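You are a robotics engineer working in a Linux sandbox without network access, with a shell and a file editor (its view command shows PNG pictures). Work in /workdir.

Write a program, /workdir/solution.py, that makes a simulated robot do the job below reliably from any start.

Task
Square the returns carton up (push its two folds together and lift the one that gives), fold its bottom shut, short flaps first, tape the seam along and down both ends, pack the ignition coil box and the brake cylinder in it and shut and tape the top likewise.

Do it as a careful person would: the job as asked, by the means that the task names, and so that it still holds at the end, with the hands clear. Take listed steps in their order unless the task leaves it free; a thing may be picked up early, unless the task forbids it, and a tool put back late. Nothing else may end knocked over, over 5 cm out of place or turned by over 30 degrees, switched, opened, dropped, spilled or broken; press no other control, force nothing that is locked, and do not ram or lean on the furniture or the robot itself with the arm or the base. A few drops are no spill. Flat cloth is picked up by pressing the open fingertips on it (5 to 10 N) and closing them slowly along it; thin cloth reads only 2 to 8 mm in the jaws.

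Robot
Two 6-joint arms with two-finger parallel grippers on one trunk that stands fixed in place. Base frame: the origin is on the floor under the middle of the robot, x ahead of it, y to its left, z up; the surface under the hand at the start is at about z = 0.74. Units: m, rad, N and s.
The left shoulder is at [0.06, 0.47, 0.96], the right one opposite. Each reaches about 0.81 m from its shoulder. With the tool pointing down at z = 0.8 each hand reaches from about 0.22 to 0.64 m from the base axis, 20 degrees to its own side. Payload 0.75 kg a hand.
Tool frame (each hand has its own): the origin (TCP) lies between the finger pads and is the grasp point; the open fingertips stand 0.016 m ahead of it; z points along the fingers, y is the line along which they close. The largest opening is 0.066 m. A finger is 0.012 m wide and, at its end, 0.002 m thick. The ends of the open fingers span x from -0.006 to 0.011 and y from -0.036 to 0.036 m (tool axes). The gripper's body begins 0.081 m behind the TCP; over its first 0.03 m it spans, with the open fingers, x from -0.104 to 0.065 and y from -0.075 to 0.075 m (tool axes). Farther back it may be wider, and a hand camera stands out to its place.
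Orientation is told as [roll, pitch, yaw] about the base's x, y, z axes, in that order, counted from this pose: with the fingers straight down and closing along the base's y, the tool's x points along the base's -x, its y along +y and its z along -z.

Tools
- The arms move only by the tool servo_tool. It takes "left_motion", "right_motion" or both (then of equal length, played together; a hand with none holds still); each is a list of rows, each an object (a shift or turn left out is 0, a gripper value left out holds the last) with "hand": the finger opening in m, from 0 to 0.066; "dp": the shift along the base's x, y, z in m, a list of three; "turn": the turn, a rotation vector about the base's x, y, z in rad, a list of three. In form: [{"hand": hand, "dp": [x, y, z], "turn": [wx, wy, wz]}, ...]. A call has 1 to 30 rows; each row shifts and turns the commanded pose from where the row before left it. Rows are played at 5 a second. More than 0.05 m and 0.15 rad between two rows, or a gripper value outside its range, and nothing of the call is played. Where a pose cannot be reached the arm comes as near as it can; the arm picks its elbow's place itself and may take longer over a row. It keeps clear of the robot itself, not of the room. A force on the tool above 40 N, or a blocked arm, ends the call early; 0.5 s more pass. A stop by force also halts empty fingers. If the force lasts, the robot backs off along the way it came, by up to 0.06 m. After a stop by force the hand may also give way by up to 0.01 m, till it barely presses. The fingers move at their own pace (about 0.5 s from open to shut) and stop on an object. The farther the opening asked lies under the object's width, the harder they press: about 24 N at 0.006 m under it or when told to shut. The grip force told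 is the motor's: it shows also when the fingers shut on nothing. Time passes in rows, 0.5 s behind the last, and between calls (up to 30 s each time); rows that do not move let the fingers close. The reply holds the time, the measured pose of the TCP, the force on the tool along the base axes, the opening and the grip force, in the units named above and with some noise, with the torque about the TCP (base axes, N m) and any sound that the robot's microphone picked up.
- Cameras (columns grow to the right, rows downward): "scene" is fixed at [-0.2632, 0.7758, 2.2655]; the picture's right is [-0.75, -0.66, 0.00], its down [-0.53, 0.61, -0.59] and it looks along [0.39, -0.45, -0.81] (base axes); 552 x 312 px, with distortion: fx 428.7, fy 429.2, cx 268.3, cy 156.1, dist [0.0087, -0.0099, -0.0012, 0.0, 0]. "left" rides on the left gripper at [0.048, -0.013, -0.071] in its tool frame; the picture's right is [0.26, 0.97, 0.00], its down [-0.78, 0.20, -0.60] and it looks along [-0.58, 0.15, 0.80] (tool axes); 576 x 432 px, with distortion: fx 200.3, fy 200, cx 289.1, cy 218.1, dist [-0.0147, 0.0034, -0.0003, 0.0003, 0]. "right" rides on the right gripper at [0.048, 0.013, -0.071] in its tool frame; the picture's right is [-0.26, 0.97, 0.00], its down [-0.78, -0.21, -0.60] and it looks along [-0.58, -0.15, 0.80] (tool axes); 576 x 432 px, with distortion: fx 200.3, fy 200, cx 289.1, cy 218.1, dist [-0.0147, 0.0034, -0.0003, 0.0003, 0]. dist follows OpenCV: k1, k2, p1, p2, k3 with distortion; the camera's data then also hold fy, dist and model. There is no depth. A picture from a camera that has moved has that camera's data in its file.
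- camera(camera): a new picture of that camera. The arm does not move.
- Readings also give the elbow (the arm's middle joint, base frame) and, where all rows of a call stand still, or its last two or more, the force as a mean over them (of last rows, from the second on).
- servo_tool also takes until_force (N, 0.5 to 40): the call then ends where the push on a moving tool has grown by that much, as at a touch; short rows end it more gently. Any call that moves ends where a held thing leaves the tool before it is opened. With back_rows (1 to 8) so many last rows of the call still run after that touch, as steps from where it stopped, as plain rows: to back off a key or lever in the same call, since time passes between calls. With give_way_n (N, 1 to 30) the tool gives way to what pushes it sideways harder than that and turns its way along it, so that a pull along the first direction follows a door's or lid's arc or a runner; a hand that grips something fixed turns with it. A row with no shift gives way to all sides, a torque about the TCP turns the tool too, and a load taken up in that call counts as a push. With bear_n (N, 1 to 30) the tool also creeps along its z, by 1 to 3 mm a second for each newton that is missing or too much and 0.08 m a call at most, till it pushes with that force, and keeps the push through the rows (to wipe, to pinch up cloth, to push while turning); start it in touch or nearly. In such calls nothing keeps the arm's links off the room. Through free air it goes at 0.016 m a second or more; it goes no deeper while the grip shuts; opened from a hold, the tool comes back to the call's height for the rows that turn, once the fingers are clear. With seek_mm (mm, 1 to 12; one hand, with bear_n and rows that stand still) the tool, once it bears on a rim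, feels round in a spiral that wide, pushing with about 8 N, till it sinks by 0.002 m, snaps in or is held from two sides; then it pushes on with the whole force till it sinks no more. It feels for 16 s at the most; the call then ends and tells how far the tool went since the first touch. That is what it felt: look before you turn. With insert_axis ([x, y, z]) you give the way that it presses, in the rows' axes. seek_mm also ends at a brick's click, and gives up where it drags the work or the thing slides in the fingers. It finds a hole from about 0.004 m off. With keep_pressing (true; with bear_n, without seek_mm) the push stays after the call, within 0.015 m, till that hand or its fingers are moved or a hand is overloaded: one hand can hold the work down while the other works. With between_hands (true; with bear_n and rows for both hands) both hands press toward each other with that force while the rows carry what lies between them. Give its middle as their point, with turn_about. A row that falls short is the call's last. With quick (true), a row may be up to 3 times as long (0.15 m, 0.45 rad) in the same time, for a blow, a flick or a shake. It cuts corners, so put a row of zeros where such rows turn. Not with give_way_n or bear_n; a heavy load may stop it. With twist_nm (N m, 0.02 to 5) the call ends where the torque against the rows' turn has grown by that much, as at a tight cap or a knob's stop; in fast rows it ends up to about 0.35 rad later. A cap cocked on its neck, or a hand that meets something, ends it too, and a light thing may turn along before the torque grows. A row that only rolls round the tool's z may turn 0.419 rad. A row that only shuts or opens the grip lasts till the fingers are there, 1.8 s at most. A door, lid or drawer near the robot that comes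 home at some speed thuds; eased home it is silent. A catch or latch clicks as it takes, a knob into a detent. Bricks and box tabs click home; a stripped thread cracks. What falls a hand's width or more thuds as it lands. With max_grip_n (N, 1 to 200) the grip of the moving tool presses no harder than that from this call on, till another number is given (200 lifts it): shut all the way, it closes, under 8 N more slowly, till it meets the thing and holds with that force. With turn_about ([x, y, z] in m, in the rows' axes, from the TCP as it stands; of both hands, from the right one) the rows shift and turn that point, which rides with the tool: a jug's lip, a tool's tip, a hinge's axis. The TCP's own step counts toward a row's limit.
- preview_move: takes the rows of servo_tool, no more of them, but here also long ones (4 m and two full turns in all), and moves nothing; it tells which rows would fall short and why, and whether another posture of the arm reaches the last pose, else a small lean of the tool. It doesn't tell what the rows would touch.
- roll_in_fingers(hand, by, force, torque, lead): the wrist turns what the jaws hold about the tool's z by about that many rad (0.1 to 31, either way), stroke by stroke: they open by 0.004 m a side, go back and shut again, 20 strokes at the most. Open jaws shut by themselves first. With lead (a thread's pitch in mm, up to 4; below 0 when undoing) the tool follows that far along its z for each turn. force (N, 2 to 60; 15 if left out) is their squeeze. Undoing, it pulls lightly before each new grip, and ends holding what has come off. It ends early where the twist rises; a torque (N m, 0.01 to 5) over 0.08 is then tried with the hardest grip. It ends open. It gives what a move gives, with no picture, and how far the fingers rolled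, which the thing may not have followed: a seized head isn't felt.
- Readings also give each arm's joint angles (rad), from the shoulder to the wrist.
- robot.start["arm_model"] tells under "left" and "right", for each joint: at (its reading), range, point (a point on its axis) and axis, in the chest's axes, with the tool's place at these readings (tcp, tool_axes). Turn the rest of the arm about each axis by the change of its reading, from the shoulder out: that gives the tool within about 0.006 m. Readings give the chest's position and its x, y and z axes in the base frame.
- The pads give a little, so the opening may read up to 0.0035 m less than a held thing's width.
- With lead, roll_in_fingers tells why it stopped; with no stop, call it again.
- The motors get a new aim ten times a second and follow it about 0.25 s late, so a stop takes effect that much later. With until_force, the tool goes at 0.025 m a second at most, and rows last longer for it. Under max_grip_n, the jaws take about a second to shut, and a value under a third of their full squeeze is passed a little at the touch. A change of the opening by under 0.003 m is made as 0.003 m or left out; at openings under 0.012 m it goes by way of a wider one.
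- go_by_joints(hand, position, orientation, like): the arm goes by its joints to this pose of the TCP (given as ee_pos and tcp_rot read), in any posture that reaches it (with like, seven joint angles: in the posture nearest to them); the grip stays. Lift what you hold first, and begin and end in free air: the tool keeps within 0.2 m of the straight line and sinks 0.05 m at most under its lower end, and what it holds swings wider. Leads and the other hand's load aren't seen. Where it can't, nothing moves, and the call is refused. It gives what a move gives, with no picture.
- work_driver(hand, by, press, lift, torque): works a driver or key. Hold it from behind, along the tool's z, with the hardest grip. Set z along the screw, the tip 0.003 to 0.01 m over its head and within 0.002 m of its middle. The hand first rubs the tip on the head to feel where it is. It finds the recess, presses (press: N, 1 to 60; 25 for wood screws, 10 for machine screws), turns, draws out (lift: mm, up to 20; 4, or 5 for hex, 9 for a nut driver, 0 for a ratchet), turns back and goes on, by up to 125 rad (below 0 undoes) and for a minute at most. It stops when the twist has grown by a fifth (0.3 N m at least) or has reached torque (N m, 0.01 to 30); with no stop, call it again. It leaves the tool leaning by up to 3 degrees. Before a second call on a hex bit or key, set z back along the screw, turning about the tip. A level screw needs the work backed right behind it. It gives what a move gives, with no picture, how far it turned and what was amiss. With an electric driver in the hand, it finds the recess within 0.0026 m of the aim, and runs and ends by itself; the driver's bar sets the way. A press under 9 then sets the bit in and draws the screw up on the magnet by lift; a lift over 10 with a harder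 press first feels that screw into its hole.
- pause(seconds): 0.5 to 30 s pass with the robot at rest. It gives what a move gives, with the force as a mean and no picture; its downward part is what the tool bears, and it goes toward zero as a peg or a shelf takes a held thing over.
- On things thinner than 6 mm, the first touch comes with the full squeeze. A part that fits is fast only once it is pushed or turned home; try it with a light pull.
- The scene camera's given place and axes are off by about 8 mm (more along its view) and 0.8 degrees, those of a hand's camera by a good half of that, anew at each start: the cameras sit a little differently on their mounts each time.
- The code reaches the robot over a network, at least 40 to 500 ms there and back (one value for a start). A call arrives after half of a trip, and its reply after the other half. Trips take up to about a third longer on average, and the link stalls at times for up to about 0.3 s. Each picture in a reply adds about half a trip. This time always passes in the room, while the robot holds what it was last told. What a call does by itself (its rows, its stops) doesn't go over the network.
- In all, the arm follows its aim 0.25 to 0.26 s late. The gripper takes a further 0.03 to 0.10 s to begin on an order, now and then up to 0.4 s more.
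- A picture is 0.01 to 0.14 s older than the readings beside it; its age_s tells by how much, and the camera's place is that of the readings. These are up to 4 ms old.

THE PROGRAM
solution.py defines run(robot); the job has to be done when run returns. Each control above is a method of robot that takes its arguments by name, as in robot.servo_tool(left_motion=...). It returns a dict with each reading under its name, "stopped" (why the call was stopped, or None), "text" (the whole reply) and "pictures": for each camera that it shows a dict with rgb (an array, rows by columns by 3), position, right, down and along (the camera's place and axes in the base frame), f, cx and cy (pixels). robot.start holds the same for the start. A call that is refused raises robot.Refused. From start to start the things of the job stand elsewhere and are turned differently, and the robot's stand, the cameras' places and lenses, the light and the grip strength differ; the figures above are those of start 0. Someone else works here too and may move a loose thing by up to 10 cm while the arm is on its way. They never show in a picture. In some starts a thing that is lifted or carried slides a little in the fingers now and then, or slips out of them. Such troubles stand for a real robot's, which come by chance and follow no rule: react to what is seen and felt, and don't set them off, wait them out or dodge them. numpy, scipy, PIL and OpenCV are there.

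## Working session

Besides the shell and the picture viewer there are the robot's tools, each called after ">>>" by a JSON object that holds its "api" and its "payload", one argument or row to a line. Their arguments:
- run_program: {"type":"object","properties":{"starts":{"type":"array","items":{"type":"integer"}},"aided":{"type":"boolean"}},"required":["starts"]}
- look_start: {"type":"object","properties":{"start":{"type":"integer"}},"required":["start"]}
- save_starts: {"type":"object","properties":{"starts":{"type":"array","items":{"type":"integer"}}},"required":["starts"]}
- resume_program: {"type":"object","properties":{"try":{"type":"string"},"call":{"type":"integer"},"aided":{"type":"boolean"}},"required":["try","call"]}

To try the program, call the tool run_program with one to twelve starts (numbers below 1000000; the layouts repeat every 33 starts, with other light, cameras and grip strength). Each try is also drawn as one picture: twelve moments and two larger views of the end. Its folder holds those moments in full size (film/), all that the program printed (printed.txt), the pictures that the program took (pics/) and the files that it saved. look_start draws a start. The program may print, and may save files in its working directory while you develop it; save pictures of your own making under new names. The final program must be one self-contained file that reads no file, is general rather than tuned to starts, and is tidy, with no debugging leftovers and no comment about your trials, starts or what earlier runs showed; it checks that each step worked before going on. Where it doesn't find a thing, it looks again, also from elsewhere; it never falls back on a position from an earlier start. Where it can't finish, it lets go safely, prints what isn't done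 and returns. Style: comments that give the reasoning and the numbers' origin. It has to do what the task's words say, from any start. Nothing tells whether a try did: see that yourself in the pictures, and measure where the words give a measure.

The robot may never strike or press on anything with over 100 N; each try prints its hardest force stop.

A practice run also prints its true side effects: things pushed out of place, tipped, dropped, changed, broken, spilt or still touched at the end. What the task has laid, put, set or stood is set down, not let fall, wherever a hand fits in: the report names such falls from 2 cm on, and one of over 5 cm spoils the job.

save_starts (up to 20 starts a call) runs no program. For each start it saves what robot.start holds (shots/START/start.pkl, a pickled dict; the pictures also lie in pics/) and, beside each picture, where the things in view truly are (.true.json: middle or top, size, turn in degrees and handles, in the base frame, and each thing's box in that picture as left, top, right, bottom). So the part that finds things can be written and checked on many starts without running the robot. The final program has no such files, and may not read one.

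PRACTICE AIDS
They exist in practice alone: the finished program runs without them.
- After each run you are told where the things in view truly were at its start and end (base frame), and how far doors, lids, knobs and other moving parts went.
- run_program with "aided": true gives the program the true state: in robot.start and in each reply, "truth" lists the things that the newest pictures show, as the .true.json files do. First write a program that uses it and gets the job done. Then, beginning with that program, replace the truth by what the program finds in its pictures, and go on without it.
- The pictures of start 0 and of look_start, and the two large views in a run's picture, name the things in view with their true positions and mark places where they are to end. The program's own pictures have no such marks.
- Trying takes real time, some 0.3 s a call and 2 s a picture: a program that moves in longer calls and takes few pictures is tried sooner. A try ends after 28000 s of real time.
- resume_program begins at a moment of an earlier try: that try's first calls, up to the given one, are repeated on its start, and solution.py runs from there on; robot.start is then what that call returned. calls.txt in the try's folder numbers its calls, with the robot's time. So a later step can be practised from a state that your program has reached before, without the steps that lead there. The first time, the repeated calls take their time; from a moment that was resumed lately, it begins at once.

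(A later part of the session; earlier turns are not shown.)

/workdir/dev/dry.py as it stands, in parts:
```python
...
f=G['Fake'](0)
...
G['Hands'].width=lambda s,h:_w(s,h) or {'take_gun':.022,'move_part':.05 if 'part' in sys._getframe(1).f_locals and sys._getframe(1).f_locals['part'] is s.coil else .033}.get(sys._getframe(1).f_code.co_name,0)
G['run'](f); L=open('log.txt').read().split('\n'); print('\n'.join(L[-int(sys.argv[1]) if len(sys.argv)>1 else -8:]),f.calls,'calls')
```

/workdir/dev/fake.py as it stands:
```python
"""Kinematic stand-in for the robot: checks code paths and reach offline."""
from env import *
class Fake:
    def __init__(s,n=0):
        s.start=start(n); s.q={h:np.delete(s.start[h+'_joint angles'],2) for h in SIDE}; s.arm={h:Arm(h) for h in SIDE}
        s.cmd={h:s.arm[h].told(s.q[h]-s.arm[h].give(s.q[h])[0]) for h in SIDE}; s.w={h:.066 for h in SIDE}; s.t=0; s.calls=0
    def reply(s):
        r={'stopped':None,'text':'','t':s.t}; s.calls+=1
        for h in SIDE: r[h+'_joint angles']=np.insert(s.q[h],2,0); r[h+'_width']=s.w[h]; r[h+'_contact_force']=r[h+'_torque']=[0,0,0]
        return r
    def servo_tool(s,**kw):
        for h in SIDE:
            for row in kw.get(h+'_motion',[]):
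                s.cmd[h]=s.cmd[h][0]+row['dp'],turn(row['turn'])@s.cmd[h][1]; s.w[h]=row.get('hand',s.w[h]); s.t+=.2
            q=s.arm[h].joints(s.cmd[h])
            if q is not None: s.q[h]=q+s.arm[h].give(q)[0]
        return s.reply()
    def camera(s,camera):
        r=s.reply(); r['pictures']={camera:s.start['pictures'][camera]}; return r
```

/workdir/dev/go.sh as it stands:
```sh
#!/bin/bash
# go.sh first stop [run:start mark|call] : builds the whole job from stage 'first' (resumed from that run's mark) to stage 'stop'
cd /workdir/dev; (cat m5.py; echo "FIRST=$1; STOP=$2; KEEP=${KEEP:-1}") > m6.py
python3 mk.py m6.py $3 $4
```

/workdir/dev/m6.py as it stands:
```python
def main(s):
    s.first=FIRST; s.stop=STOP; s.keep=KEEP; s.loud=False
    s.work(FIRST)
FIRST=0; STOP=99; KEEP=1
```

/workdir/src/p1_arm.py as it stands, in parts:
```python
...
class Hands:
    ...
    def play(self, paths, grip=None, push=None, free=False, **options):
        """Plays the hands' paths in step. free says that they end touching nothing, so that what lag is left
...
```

```bash
cd /workdir; cat src/p2_eye.py; cat dev/mk.py dev/m5.py dev/f.sh dev/l.sh dev/ed.py dev/v.py dev/w.py
```

```text
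# ---------------------------------------------------------------------------------------------- pictures

TABLE = .74
TABLE_TOP = block((-1, -2, 0), (2, 2, TABLE))
PLATFORM = block((-.4, -.56, .78), (.185, .56, .85))  # the robot's own deck overhangs the table
DECK = [PLATFORM, *(block((0, y - .06, .85), (.12, y + .06, 1)) for y in (.47, -.47))]  # with the arms' feet


def colour_cast(hues):
    """How far the table's hue, the commonest one near green, lies from that in neutral light."""
    neutral = found = V(-.3, .18)
    for radius in (.2, .15, .12, .12):
        near = hues[norm(hues - found, axis=1) < radius]
        found = np.median(near, 0) if len(near) else found
    return found - neutral


class View:
    """A picture with its lens. Its pose is the camera's place and its axes right, down, along."""

    def __init__(self, picture, cast=None):
        self.rgb = picture['rgb']
        self.size = V(*self.rgb.shape[1::-1])
        self.pose = V(*picture['position']), np.column_stack([picture[k] for k in ('right', 'down', 'along')])
        self.focus, self.centre = V(picture['f'], picture.get('fy', picture['f'])), V(picture['cx'], picture['cy'])
        self.distortion = V(*picture.get('dist', [0] * 5))
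        self.hidden = []  # boxes that stand in the way
        # Ratios of the colours do not change with the brightness. Without the camera's cast, log(red / green) and
        # log(green / blue) are -0.3 and 0.18 on the table, 0.2 and 0.36 on cardboard and 0.5 and 1.1 on tape.
        r, g, b = np.log(cv2.GaussianBlur(self.rgb.astype(np.float32), (0, 0), .8) + 4).transpose(2, 0, 1)
        hues, self.light = np.stack([r - g, g - b], -1), (r + g + b) / 3
        self.cast = colour_cast(hues[self.light > 3.5]) if cast is None else cast
        self.red, self.yellow = np.float32(hues - self.cast).transpose(2, 0, 1)
        self.card = np.clip((self.red + .3) / .5, 0, 1) * np.clip((self.red + self.yellow + .05) / .5, 0, 1)

    def pixels(self, points, pose=None):
        p, R = pose or self.pose
        d = (points - p) @ R
        x, y = (d[..., i] / np.maximum(d[..., 2], 1e-3) for i in (0, 1))
        k1, k2, p1, p2, k3 = self.distortion
        r = np.minimum(x * x + y * y, 5)
        gain = 1 + r * (k1 + r * (k2 + r * k3))
        bent = [x * gain + 2 * p1 * x * y + p2 * r, y * gain + 2 * p2 * x * y + p1 * r]
        return np.stack(bent, -1) * self.focus + self.centre

    def rays(self, uv, pose=None):
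        flat = cv2.undistortPoints(((uv - self.centre) / self.focus).reshape(-1, 1, 2), np.eye(3), self.distortion)
        d = np.c_[flat[:, 0], np.ones(len(uv))] @ (pose or self.pose)[1].T
        return d / norm(d, axis=1, keepdims=True)

    def shows(self, uv, margin=5):
        return ((uv > margin) & (uv < self.size - 1 - margin)).all(-1)

    def paint(self, solids, shrink):
        """A picture, shrunk by that much, of convex solids (points, number), with the nearer ones on top."""
        picture, (eye, R) = np.zeros((self.size[::-1] // shrink).astype(int), np.uint8), self.pose
        for points, number in sorted(solids, key=lambda solid: -norm(solid[0].mean(0) - eye)):
            if ((points - eye) @ R[:, 2]).max() > .01:
                uv = np.clip((self.pixels(points) + .5) / shrink - .5, -2000, 2000)
                cv2.fillConvexPoly(picture, cv2.convexHull(np.int32(uv * 8)), number, shift=3)
        return picture

    def gains(self, colour, shrink, others=()):
        """From 1 where the picture has this colour to -1 where not; 0 where something may stand in the way."""
        image = cv2.resize(np.clip(colour(self), -1, 1), np.int32(self.size // shrink), interpolation=cv2.INTER_AREA)
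        return image * (self.paint([(corners(box), 1) for box in [*self.hidden, *others]], shrink) == 0)

    def at(self, image, points):
        """What an image of this view's size holds where the points show; 0 outside it."""
        uv = self.pixels(points)
        return sample(image, uv) * self.shows(uv)


class Match:
    """Scores solids (points, colour) by the pixels of their colours that they cover in the views."""

    def __init__(self, views, colours, shrink, others=()):
        self.views, self.shrink, self.numbers = views, shrink, {c: i + 2 for i, c in enumerate(colours)}
        self.gains = [[view.gains(colour, shrink, others) for colour in colours] for view in views]

    def covered(self, solids):
        solids = [(points, self.numbers.get(colour, 1)) for points, colour in solids]
        pictures = [view.paint(solids, self.shrink) for view in self.views]
        return np.concatenate([gain[picture == i + 2] for picture, gains in zip(pictures, self.gains)
                               for i, gain in enumerate(gains)])

    def best(self, solids, x, steps, span=0):
        """The x for which solids(x) score most, and that score: first on a grid within span, then by simplex."""
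        def loss(k):
            return -self.covered(solids(x + steps * k)).sum()

        k = V(*min(itertools.product(*(np.arange(-n, n + 1) for n in np.floor(span / steps + 1e-6))), key=loss))
        for size in (.5, -.25):
            simplex = k + size * np.eye(len(x) + 1, len(x))
            k = minimize(loss, k, method='Nelder-Mead', options=dict(initial_simplex=simplex, xatol=.03, fatol=1e9)).x
        return x + steps * k, -loss(k)


def sample(image, uv):
    return map_coordinates(image, [uv[..., 1], uv[..., 0]], order=1, mode='nearest')


def cast(origin, rays, boxes):
    """How far each ray goes till it meets one of the boxes, and that face's outward normal."""
    middle, axes, half = boxes
    start, d = np.einsum('bi,bij->bj', origin - middle, axes), np.einsum('ni,bij->nbj', rays, axes) + 1e-9
    enter = -start / d - half / abs(d)
    t = enter.max(2)
    t = np.where((t < (-start / d + half / abs(d)).min(2)) & (t > 0), t, np.inf)
    i, box = np.arange(len(rays)), t.argmin(1)
    axis = enter[i, box].argmax(1)
    return t[i, box], -axes[box, :, axis] * np.sign(d[i, box, axis])[:, None]


def edge_points(halves):
    """Points every 11 mm along the boxes' long edges: the box, the place in shares of its half sizes, the axis."""
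    return stack([(box, np.roll([t, a, b], axis), axis) for box, half in enumerate(halves)
                  for axis in np.flatnonzero(half > .011)
                  for t in np.linspace(-1, 1, 2 * int(half[axis] / .0055) + 1)[1::2]
                  for a in (1, -1) for b in (1, -1)])


def located(boxes, points, chosen):
    box, share = points[0][chosen], points[1][chosen]
    return boxes[0][box] + np.einsum('nij,nj->ni', boxes[1][box], share * boxes[2][box])


def outline(view, pose, boxes, points):
    """The edge points that should show, their outward normals in the picture, and whether the room is behind
    them (else it is a board that faces another way)."""
    (box, share, axis), eye = points, pose[0]
    i = np.arange(len(box))
    P, R = located(boxes, points, i), boxes[1][box]
    one, other = (R[i, :, (axis + k) % 3] * share[i, (axis + k) % 3, None] for k in (1, 2))
    uv = view.pixels(P, pose)
    rim = ((eye - P) * one).sum(1) * ((eye - P) * other).sum(1) < 0
    k = np.flatnonzero(rim & view.shows(uv) & ((P - eye) @ pose[1][:, 2] > .03))
    if not len(k):
        return k, np.zeros((0, 2)), np.zeros(0, bool)
    P, uv = P[k], uv[k]
    normal = (view.pixels(P + 1e-3 * R[k, :, axis[k]], pose) - uv)[:, ::-1] * V(1, -1)
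    normal *= np.sign(((view.pixels(P + 1e-4 * (one + other)[k], pose) - uv) * normal).sum(1))[:, None]
    normal /= norm(normal, axis=1, keepdims=True) + 1e-12
    depth = norm(P - eye, axis=1)
    within, beside, beyond = (cast(eye, view.rays(uv + step * normal, pose), boxes) for step in (-4, 1, 4))
    free = np.isinf(beside[0]) & np.isinf(beyond[0])
    crease = np.isfinite(within[0] + beside[0] + beyond[0]) & ((within[1] * beyond[1]).sum(1) < .8)
    keep = (free | crease) & (cast(eye, (P - eye) / depth[:, None], boxes)[0] > depth - .0015)
    for step in (-5, 5):
        keep &= cast(eye, view.rays(uv + step * normal, pose), stack(view.hidden + DECK))[0] > depth + .03
    return k[keep], normal[keep], free[keep]


def find_edges(view, uv, normal, free, reach):
    """How far out along each normal the edge really lies, and how well it shows (0: not at all). Against the
    room the cardboard's colour ends there; against another board the brightness changes."""
    steps = np.arange(-reach - 3., reach + 4)
    line, aside = uv[:, None] + steps[:, None] * normal[:, None], V(-1, 1) * normal[:, None, ::-1]
    card, light = (sum(sample(image, line + k * aside) for k in (-2, 0, 2)) / 3 for image in (view.card, view.light))
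    fall = (card[:, :-6] + card[:, 1:-5] + 2 * card[:, 2:-4] - 2 * card[:, 4:-2] - card[:, 5:-1] - card[:, 6:]) / 4
    change = 4 * abs(light[:, 2:-4] - light[:, 4:-2]) * (np.minimum(card[:, :-6], card[:, 6:]) > .5)
    score, steps = np.where(free[:, None], fall, np.minimum(change, .5 + .1 * change)), steps[3:-3]
    i, j = np.arange(len(uv)), np.clip((score * (1 - .3 * (steps / reach) ** 2)).argmax(1), 1, len(steps) - 2)
    before, peak, after = score[i, j - 1], score[i, j], score[i, j + 1]
    found = (peak >= np.maximum(before, after)) & (peak > .18)
    fine = found * .5 * (before - after) / np.minimum(before - 2 * peak + after, -1e-6)
    return steps[j] + fine, found * np.minimum(2 * peak, 1) * np.where(free, 1, .5)


def track(views, scene, guess, spread, reaches):
    """Fits scene(x) -> (boxes, the views' poses) to the edges in the views, looking for them within fewer pixels
    each round. The guess counts as right to within spread. Gives x, and for each view whether each point
    of the outline against the room was found within 1.5 pixels."""
    x, points = guess.copy(), edge_points(scene(guess)[0][2])

    def misses(x):
        boxes, poses = scene(x)
        return [((view.pixels(located(boxes, points, k), pose) - uv) * normal).sum(1)
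                for view, pose, (k, normal, uv, _, _) in zip(views, poses, edges)]

    for reach in reaches:
        (boxes, poses), edges = scene(x), []
        for view, pose in zip(views, poses):
            k, normal, free = outline(view, pose, boxes, points)
            uv = view.pixels(located(boxes, points, k), pose)
            offset, weight = find_edges(view, uv, normal, free, reach)
            edges.append((k, normal, uv + offset[:, None] * normal, weight * (free | (reach <= 6)), free))
        weight, miss, step = np.concatenate([e[3] for e in edges]), np.concatenate(misses(x)), 0 * x
        J = np.column_stack([(np.concatenate(misses(x + 1e-3 * d)) - miss) / 1e-3 for d in np.diag(spread)])
        for scale in np.geomspace(reach / 2, max(.7, reach / 8), 5):  # Geman-McClure: far misses count little
            w = weight / (1 + ((miss + J @ step) / scale) ** 2) ** 2 / (2 + scale ** 2)
            information = J.T @ (w[:, None] * J) + np.eye(len(x))
            step = -np.linalg.solve(information, J.T @ (w * miss) + (x - guess) / spread)
        x = x + step * spread
    hits = [((abs(miss) < 1.5) & (e[3] > 0))[e[4]] for miss, e in zip(misses(x), edges)]
    TRACE(views, scene(x), points, edges, misses(x))
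    return x, hits


# ---------------------------------------------------------------------------------------------- the carton

# Inside length and width, thickness of the board, length of a flap, half the height of a wall; and how far
# the hinges of the long and the short flaps lie from the middle.
LONG, SHORT, BOARD, FLAP, HALF = .24, .17, .004, .085, .0505
HINGE = (.051, .047)
FAR, R_END, NEAR, L_END = range(4)  # the walls of the standing carton; lying, the first is on the table


def cardboard(view):
    return 4 * view.card - 2.4


class Carton:
    """Four walls on a parallelogram, and a flap on both ends of each. The state is x, y, z of the middle, yaw,
    the angle at the folds (90 when square) and the angles of the flaps at the lower or near end and at the upper
    or far end (0 in line with the wall, 90 shut), in m and degrees."""

    def __init__(self, x, y, yaw, standing=False, fold=2., lower=0, upper=0):
        self.standing = standing
        self.state = V(x, y, TABLE + HINGE[0] + FLAP * math.cos(rad(np.max(lower))), yaw, fold, *[0] * 8)
        self.state[5:9], self.state[9:] = lower, upper
        if np.min(lower) > 80:
            self.state[2] = TABLE + HINGE[0] + BOARD / 2

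    def pose(self, state=None):
        """The middle, and axes that are the base's turned by the yaw."""
        x, y, z, yaw, fold = (self.state if state is None else state)[:5]
        return V(x, y, z if self.standing else TABLE + BOARD + SHORT / 2 * math.sin(rad(fold))), about(Z, yaw)

    def boards(self, state=None):
        state = self.state if state is None else state
        fold, flaps = rad(state[4]), rad(state[5:]).reshape(2, 4)
        rise = SHORT / 2 * V(0, -math.cos(fold), math.sin(fold))
        corners, out = [Y * LONG / 2 - rise, -Y * LONG / 2 - rise, -Y * LONG / 2 + rise, Y * LONG / 2 + rise], []
        for i in range(4):
            a, b = corners[i], corners[(i + 1) % 4]
            half, along = norm(b - a) / 2, unit(b - a)
            normal = V(0, -along[2], along[1])
            middle = (a + b + normal * BOARD) / 2
            out.append((middle, (X, along, normal), (HALF, half, BOARD / 2)))
            for end, angle in zip((-X, X), flaps[:, i]):
                u, n = end * math.cos(angle) - normal * math.sin(angle), end * math.sin(angle) + normal * math.cos(angle)
                out.append((middle + end * HINGE[i % 2] + u * FLAP / 2, (u, along, n),
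                            (FLAP / 2, half - (.001, .003)[i % 2], BOARD / 2)))
        (middle, axes, half), (p, R) = stack(out), self.pose(state)
        R = R @ about(Y, -90) if self.standing else R
        return p + middle @ R.T, R @ axes.transpose(0, 2, 1), half

    def but(self, fold=None, short=None, long=None):
        """A copy with another angle at the folds or at the upper short or long flaps."""
        other = copy.deepcopy(self)
        for places, angle in (([4], fold), ([9 + R_END, 9 + L_END], short), ([9 + FAR, 9 + NEAR], long)):
            if angle is not None:
                other.state[places] = angle
        return other

    def search(self, match, span):
        """Moves the model, within span (m, m, degrees), to where it covers most cardboard and least else."""
        boards, p = [corners(box) for box in zip(*self.boards())], self.pose()[0]

        def solids(d):
            return [(p + V(d[0], d[1], 0) + (points - p) @ about(Z, d[2]).T, cardboard) for points in boards]

        shift, score = match.best(solids, np.zeros(3), V(.05, .05, 20), V(*span))
        self.state[[0, 1, 3]] += shift
        return score

    def fit(self, views):
        """Fits the state to the views' edges; each camera may be off by 1.5 mm and 0.003 rad. Gives how many
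        points of the outline were found and how many were not."""
        def scene(x):
            errors = x[13:].reshape(-1, 6)
            return self.boards(x[:13]), [(v.pose[0] + e[:3], turn(e[3:]) @ v.pose[1]) for v, e in zip(views, errors)]

        spread = V(.01, .01, .002, 3, 4, *[2] * 4, *[6 if self.standing else 2] * 4, *([.0015] * 3 + [.003] * 3) * len(views))
        x, hits = track(views, scene, np.r_[self.state, np.zeros(6 * len(views))], spread, (14, 10, 6, 4, 3, 3))
        self.state, hits = x[:13], np.concatenate(hits)
        return hits.sum(), (~hits).sum()
"""mk.py main.py [run[:start] mark]  -> solution.py"""
import sys,glob,base64,zlib,py_compile
s=''.join(open(f).read() for f in sorted(glob.glob('/workdir/src/p[0-9]*.py')))+open('/workdir/dev/harness.py').read()+open('/workdir/dev/'+sys.argv[1]).read()
st=''
if len(sys.argv)>2:
    r=sys.argv[2].split(':'); f=sorted(glob.glob('/workdir/runs/%03d_start%s/mark_%s.pkl'%(int(r[0]),r[1] if len(r)>1 else '*',('*_%s' if sys.argv[3].isdigit() else '%s_*')%sys.argv[3])))[0]
    st=base64.b64encode(zlib.compress(open(f,'rb').read())).decode(); print('resume',f.split('/')[3],f.split('_')[-1][:-4])
open('/workdir/solution.py','w').write(s+'\nSTATE=%r\n'%st); py_compile.compile('/workdir/solution.py',doraise=True)
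def main(s):
    s.first=FIRST; s.stop=STOP; s.keep=KEEP; s.loud=False
    s.work(FIRST)
#!/bin/bash
# f.sh [pattern] [run] : short digest of the logs of the last run
n=${2:-$(ls /workdir/runs | tail -1 | cut -c1-3)}
for d in /workdir/runs/${n}_*; do echo "== $(basename $d)"; cat $d/log.txt $d/printed.txt | grep -E "${1:-TROUBLE|Stopped|Error|^=====|NOTE.*(stopped|thud|crack)}" | cut -c1-${3:-190}; done
#!/bin/bash
# l.sh [lines] : tail of the logs of the last run
d=$(ls -d /workdir/runs/* | tail -1); n=$(basename $d | cut -c1-3); for d in /workdir/runs/${n}_*; do echo == $(basename $d); cat $d/log.txt $d/printed.txt | tail -${1:-60} | cut -c1-${2:-260}; done
def sub(f,a,b,n=1):
    f='/workdir/'+f; s=open(f).read(); assert s.count(a)==n,(f,a,s.count(a)); open(f,'w').write(s.replace(a,b))
def span(f,a,b,new):
    f='/workdir/'+f; s=open(f).read(); assert s.count(a)==1,(f,a,s.count(a)); i=s.index(a); j=s.index(b,i) if b else len(s); open(f,'w').write(s[:i]+new+s[j:])
P={i:'src/'+n for i,n in enumerate(['p1_arm.py','p2_eye.py','p3_things.py','p4_place.py','p5_tube.py','p6_flaps.py','p7_gun.py','p8_parts.py','p9_job.py'],1)}
# v.py run start cols scale by|from-to ... : sheet of dumped views
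from env import *
run,st,cols,sc=int(sys.argv[1]),int(sys.argv[2]),int(sys.argv[3]),float(sys.argv[4]); ims=[]
for f in sorted(glob.glob('/workdir/runs/%03d_start%d/view*.pkl'%(run,st)),key=lambda f:int(f.split('view')[-1][:-4])):
    n=int(f.split('view')[-1][:-4])
    if any(int(a.split('-')[0])<=n<=int(a.split('-')[-1]) for a in sys.argv[5:]):
        v=loadview(f); im=cv2.resize(v.rgb[:int(v.size[1]*.62),:,::-1],None,fx=sc,fy=sc,interpolation=cv2.INTER_AREA if sc<1 else cv2.INTER_CUBIC); cv2.putText(im,'%d %s'%(n,getattr(v,'hand','')),(3,14),0,.5,(0,255,255)); ims.append(im)
sheet(ims,cols)
import glob,pickle,sys
fs=sorted(glob.glob('/workdir/runs/%03d_start%s/view*.pkl'%(int(sys.argv[1]),sys.argv[2])),key=lambda f:int(f.split('view')[-1][:-4])); last=None
for f in fs:
    b=[x for x in pickle.load(open(f,'rb'))['by'] if x not in('look','<listcomp>','picture')][-1]
    print(('\n'+b+':' if b!=last and b==sys.argv[3] else ''),end=''); last=b
    if b==sys.argv[3]: print(' '+f.split('view')[-1][:-4],end='')
```

```bash
cd /workdir/dev
python3 - <<'E'
s=open('dry.py').read()
s=s.replace("G['run'](f);","_l=G['Hands'].lag\nG['Hands'].lag=lambda s,h:_l(s,h)*(sys._getframe(1).f_code.co_name!='carry')\nG['run'](f);")
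open('dry.py','w').write(s)
E
./go.sh 0 99; time python3 dry.py 400 | grep -E 'TROUBLE|Error|calls|Stopped|====='
```

```text
===== 0 finding the things
===== 1 making room beside the carton
===== 2 making room beside the carton
===== 3 squaring the carton
===== 4 standing it bottom up
===== 5 shutting and taping the bottom
===== 6 turning it upright
===== 7 spreading the top flaps
===== 8 packing the brake cylinder
===== 9 packing the ignition coil box
===== 10 shutting and taping the top
===== 11 end
 733 calls
real	0m27.243s
user	0m27.265s
sys	0m0.138s
```

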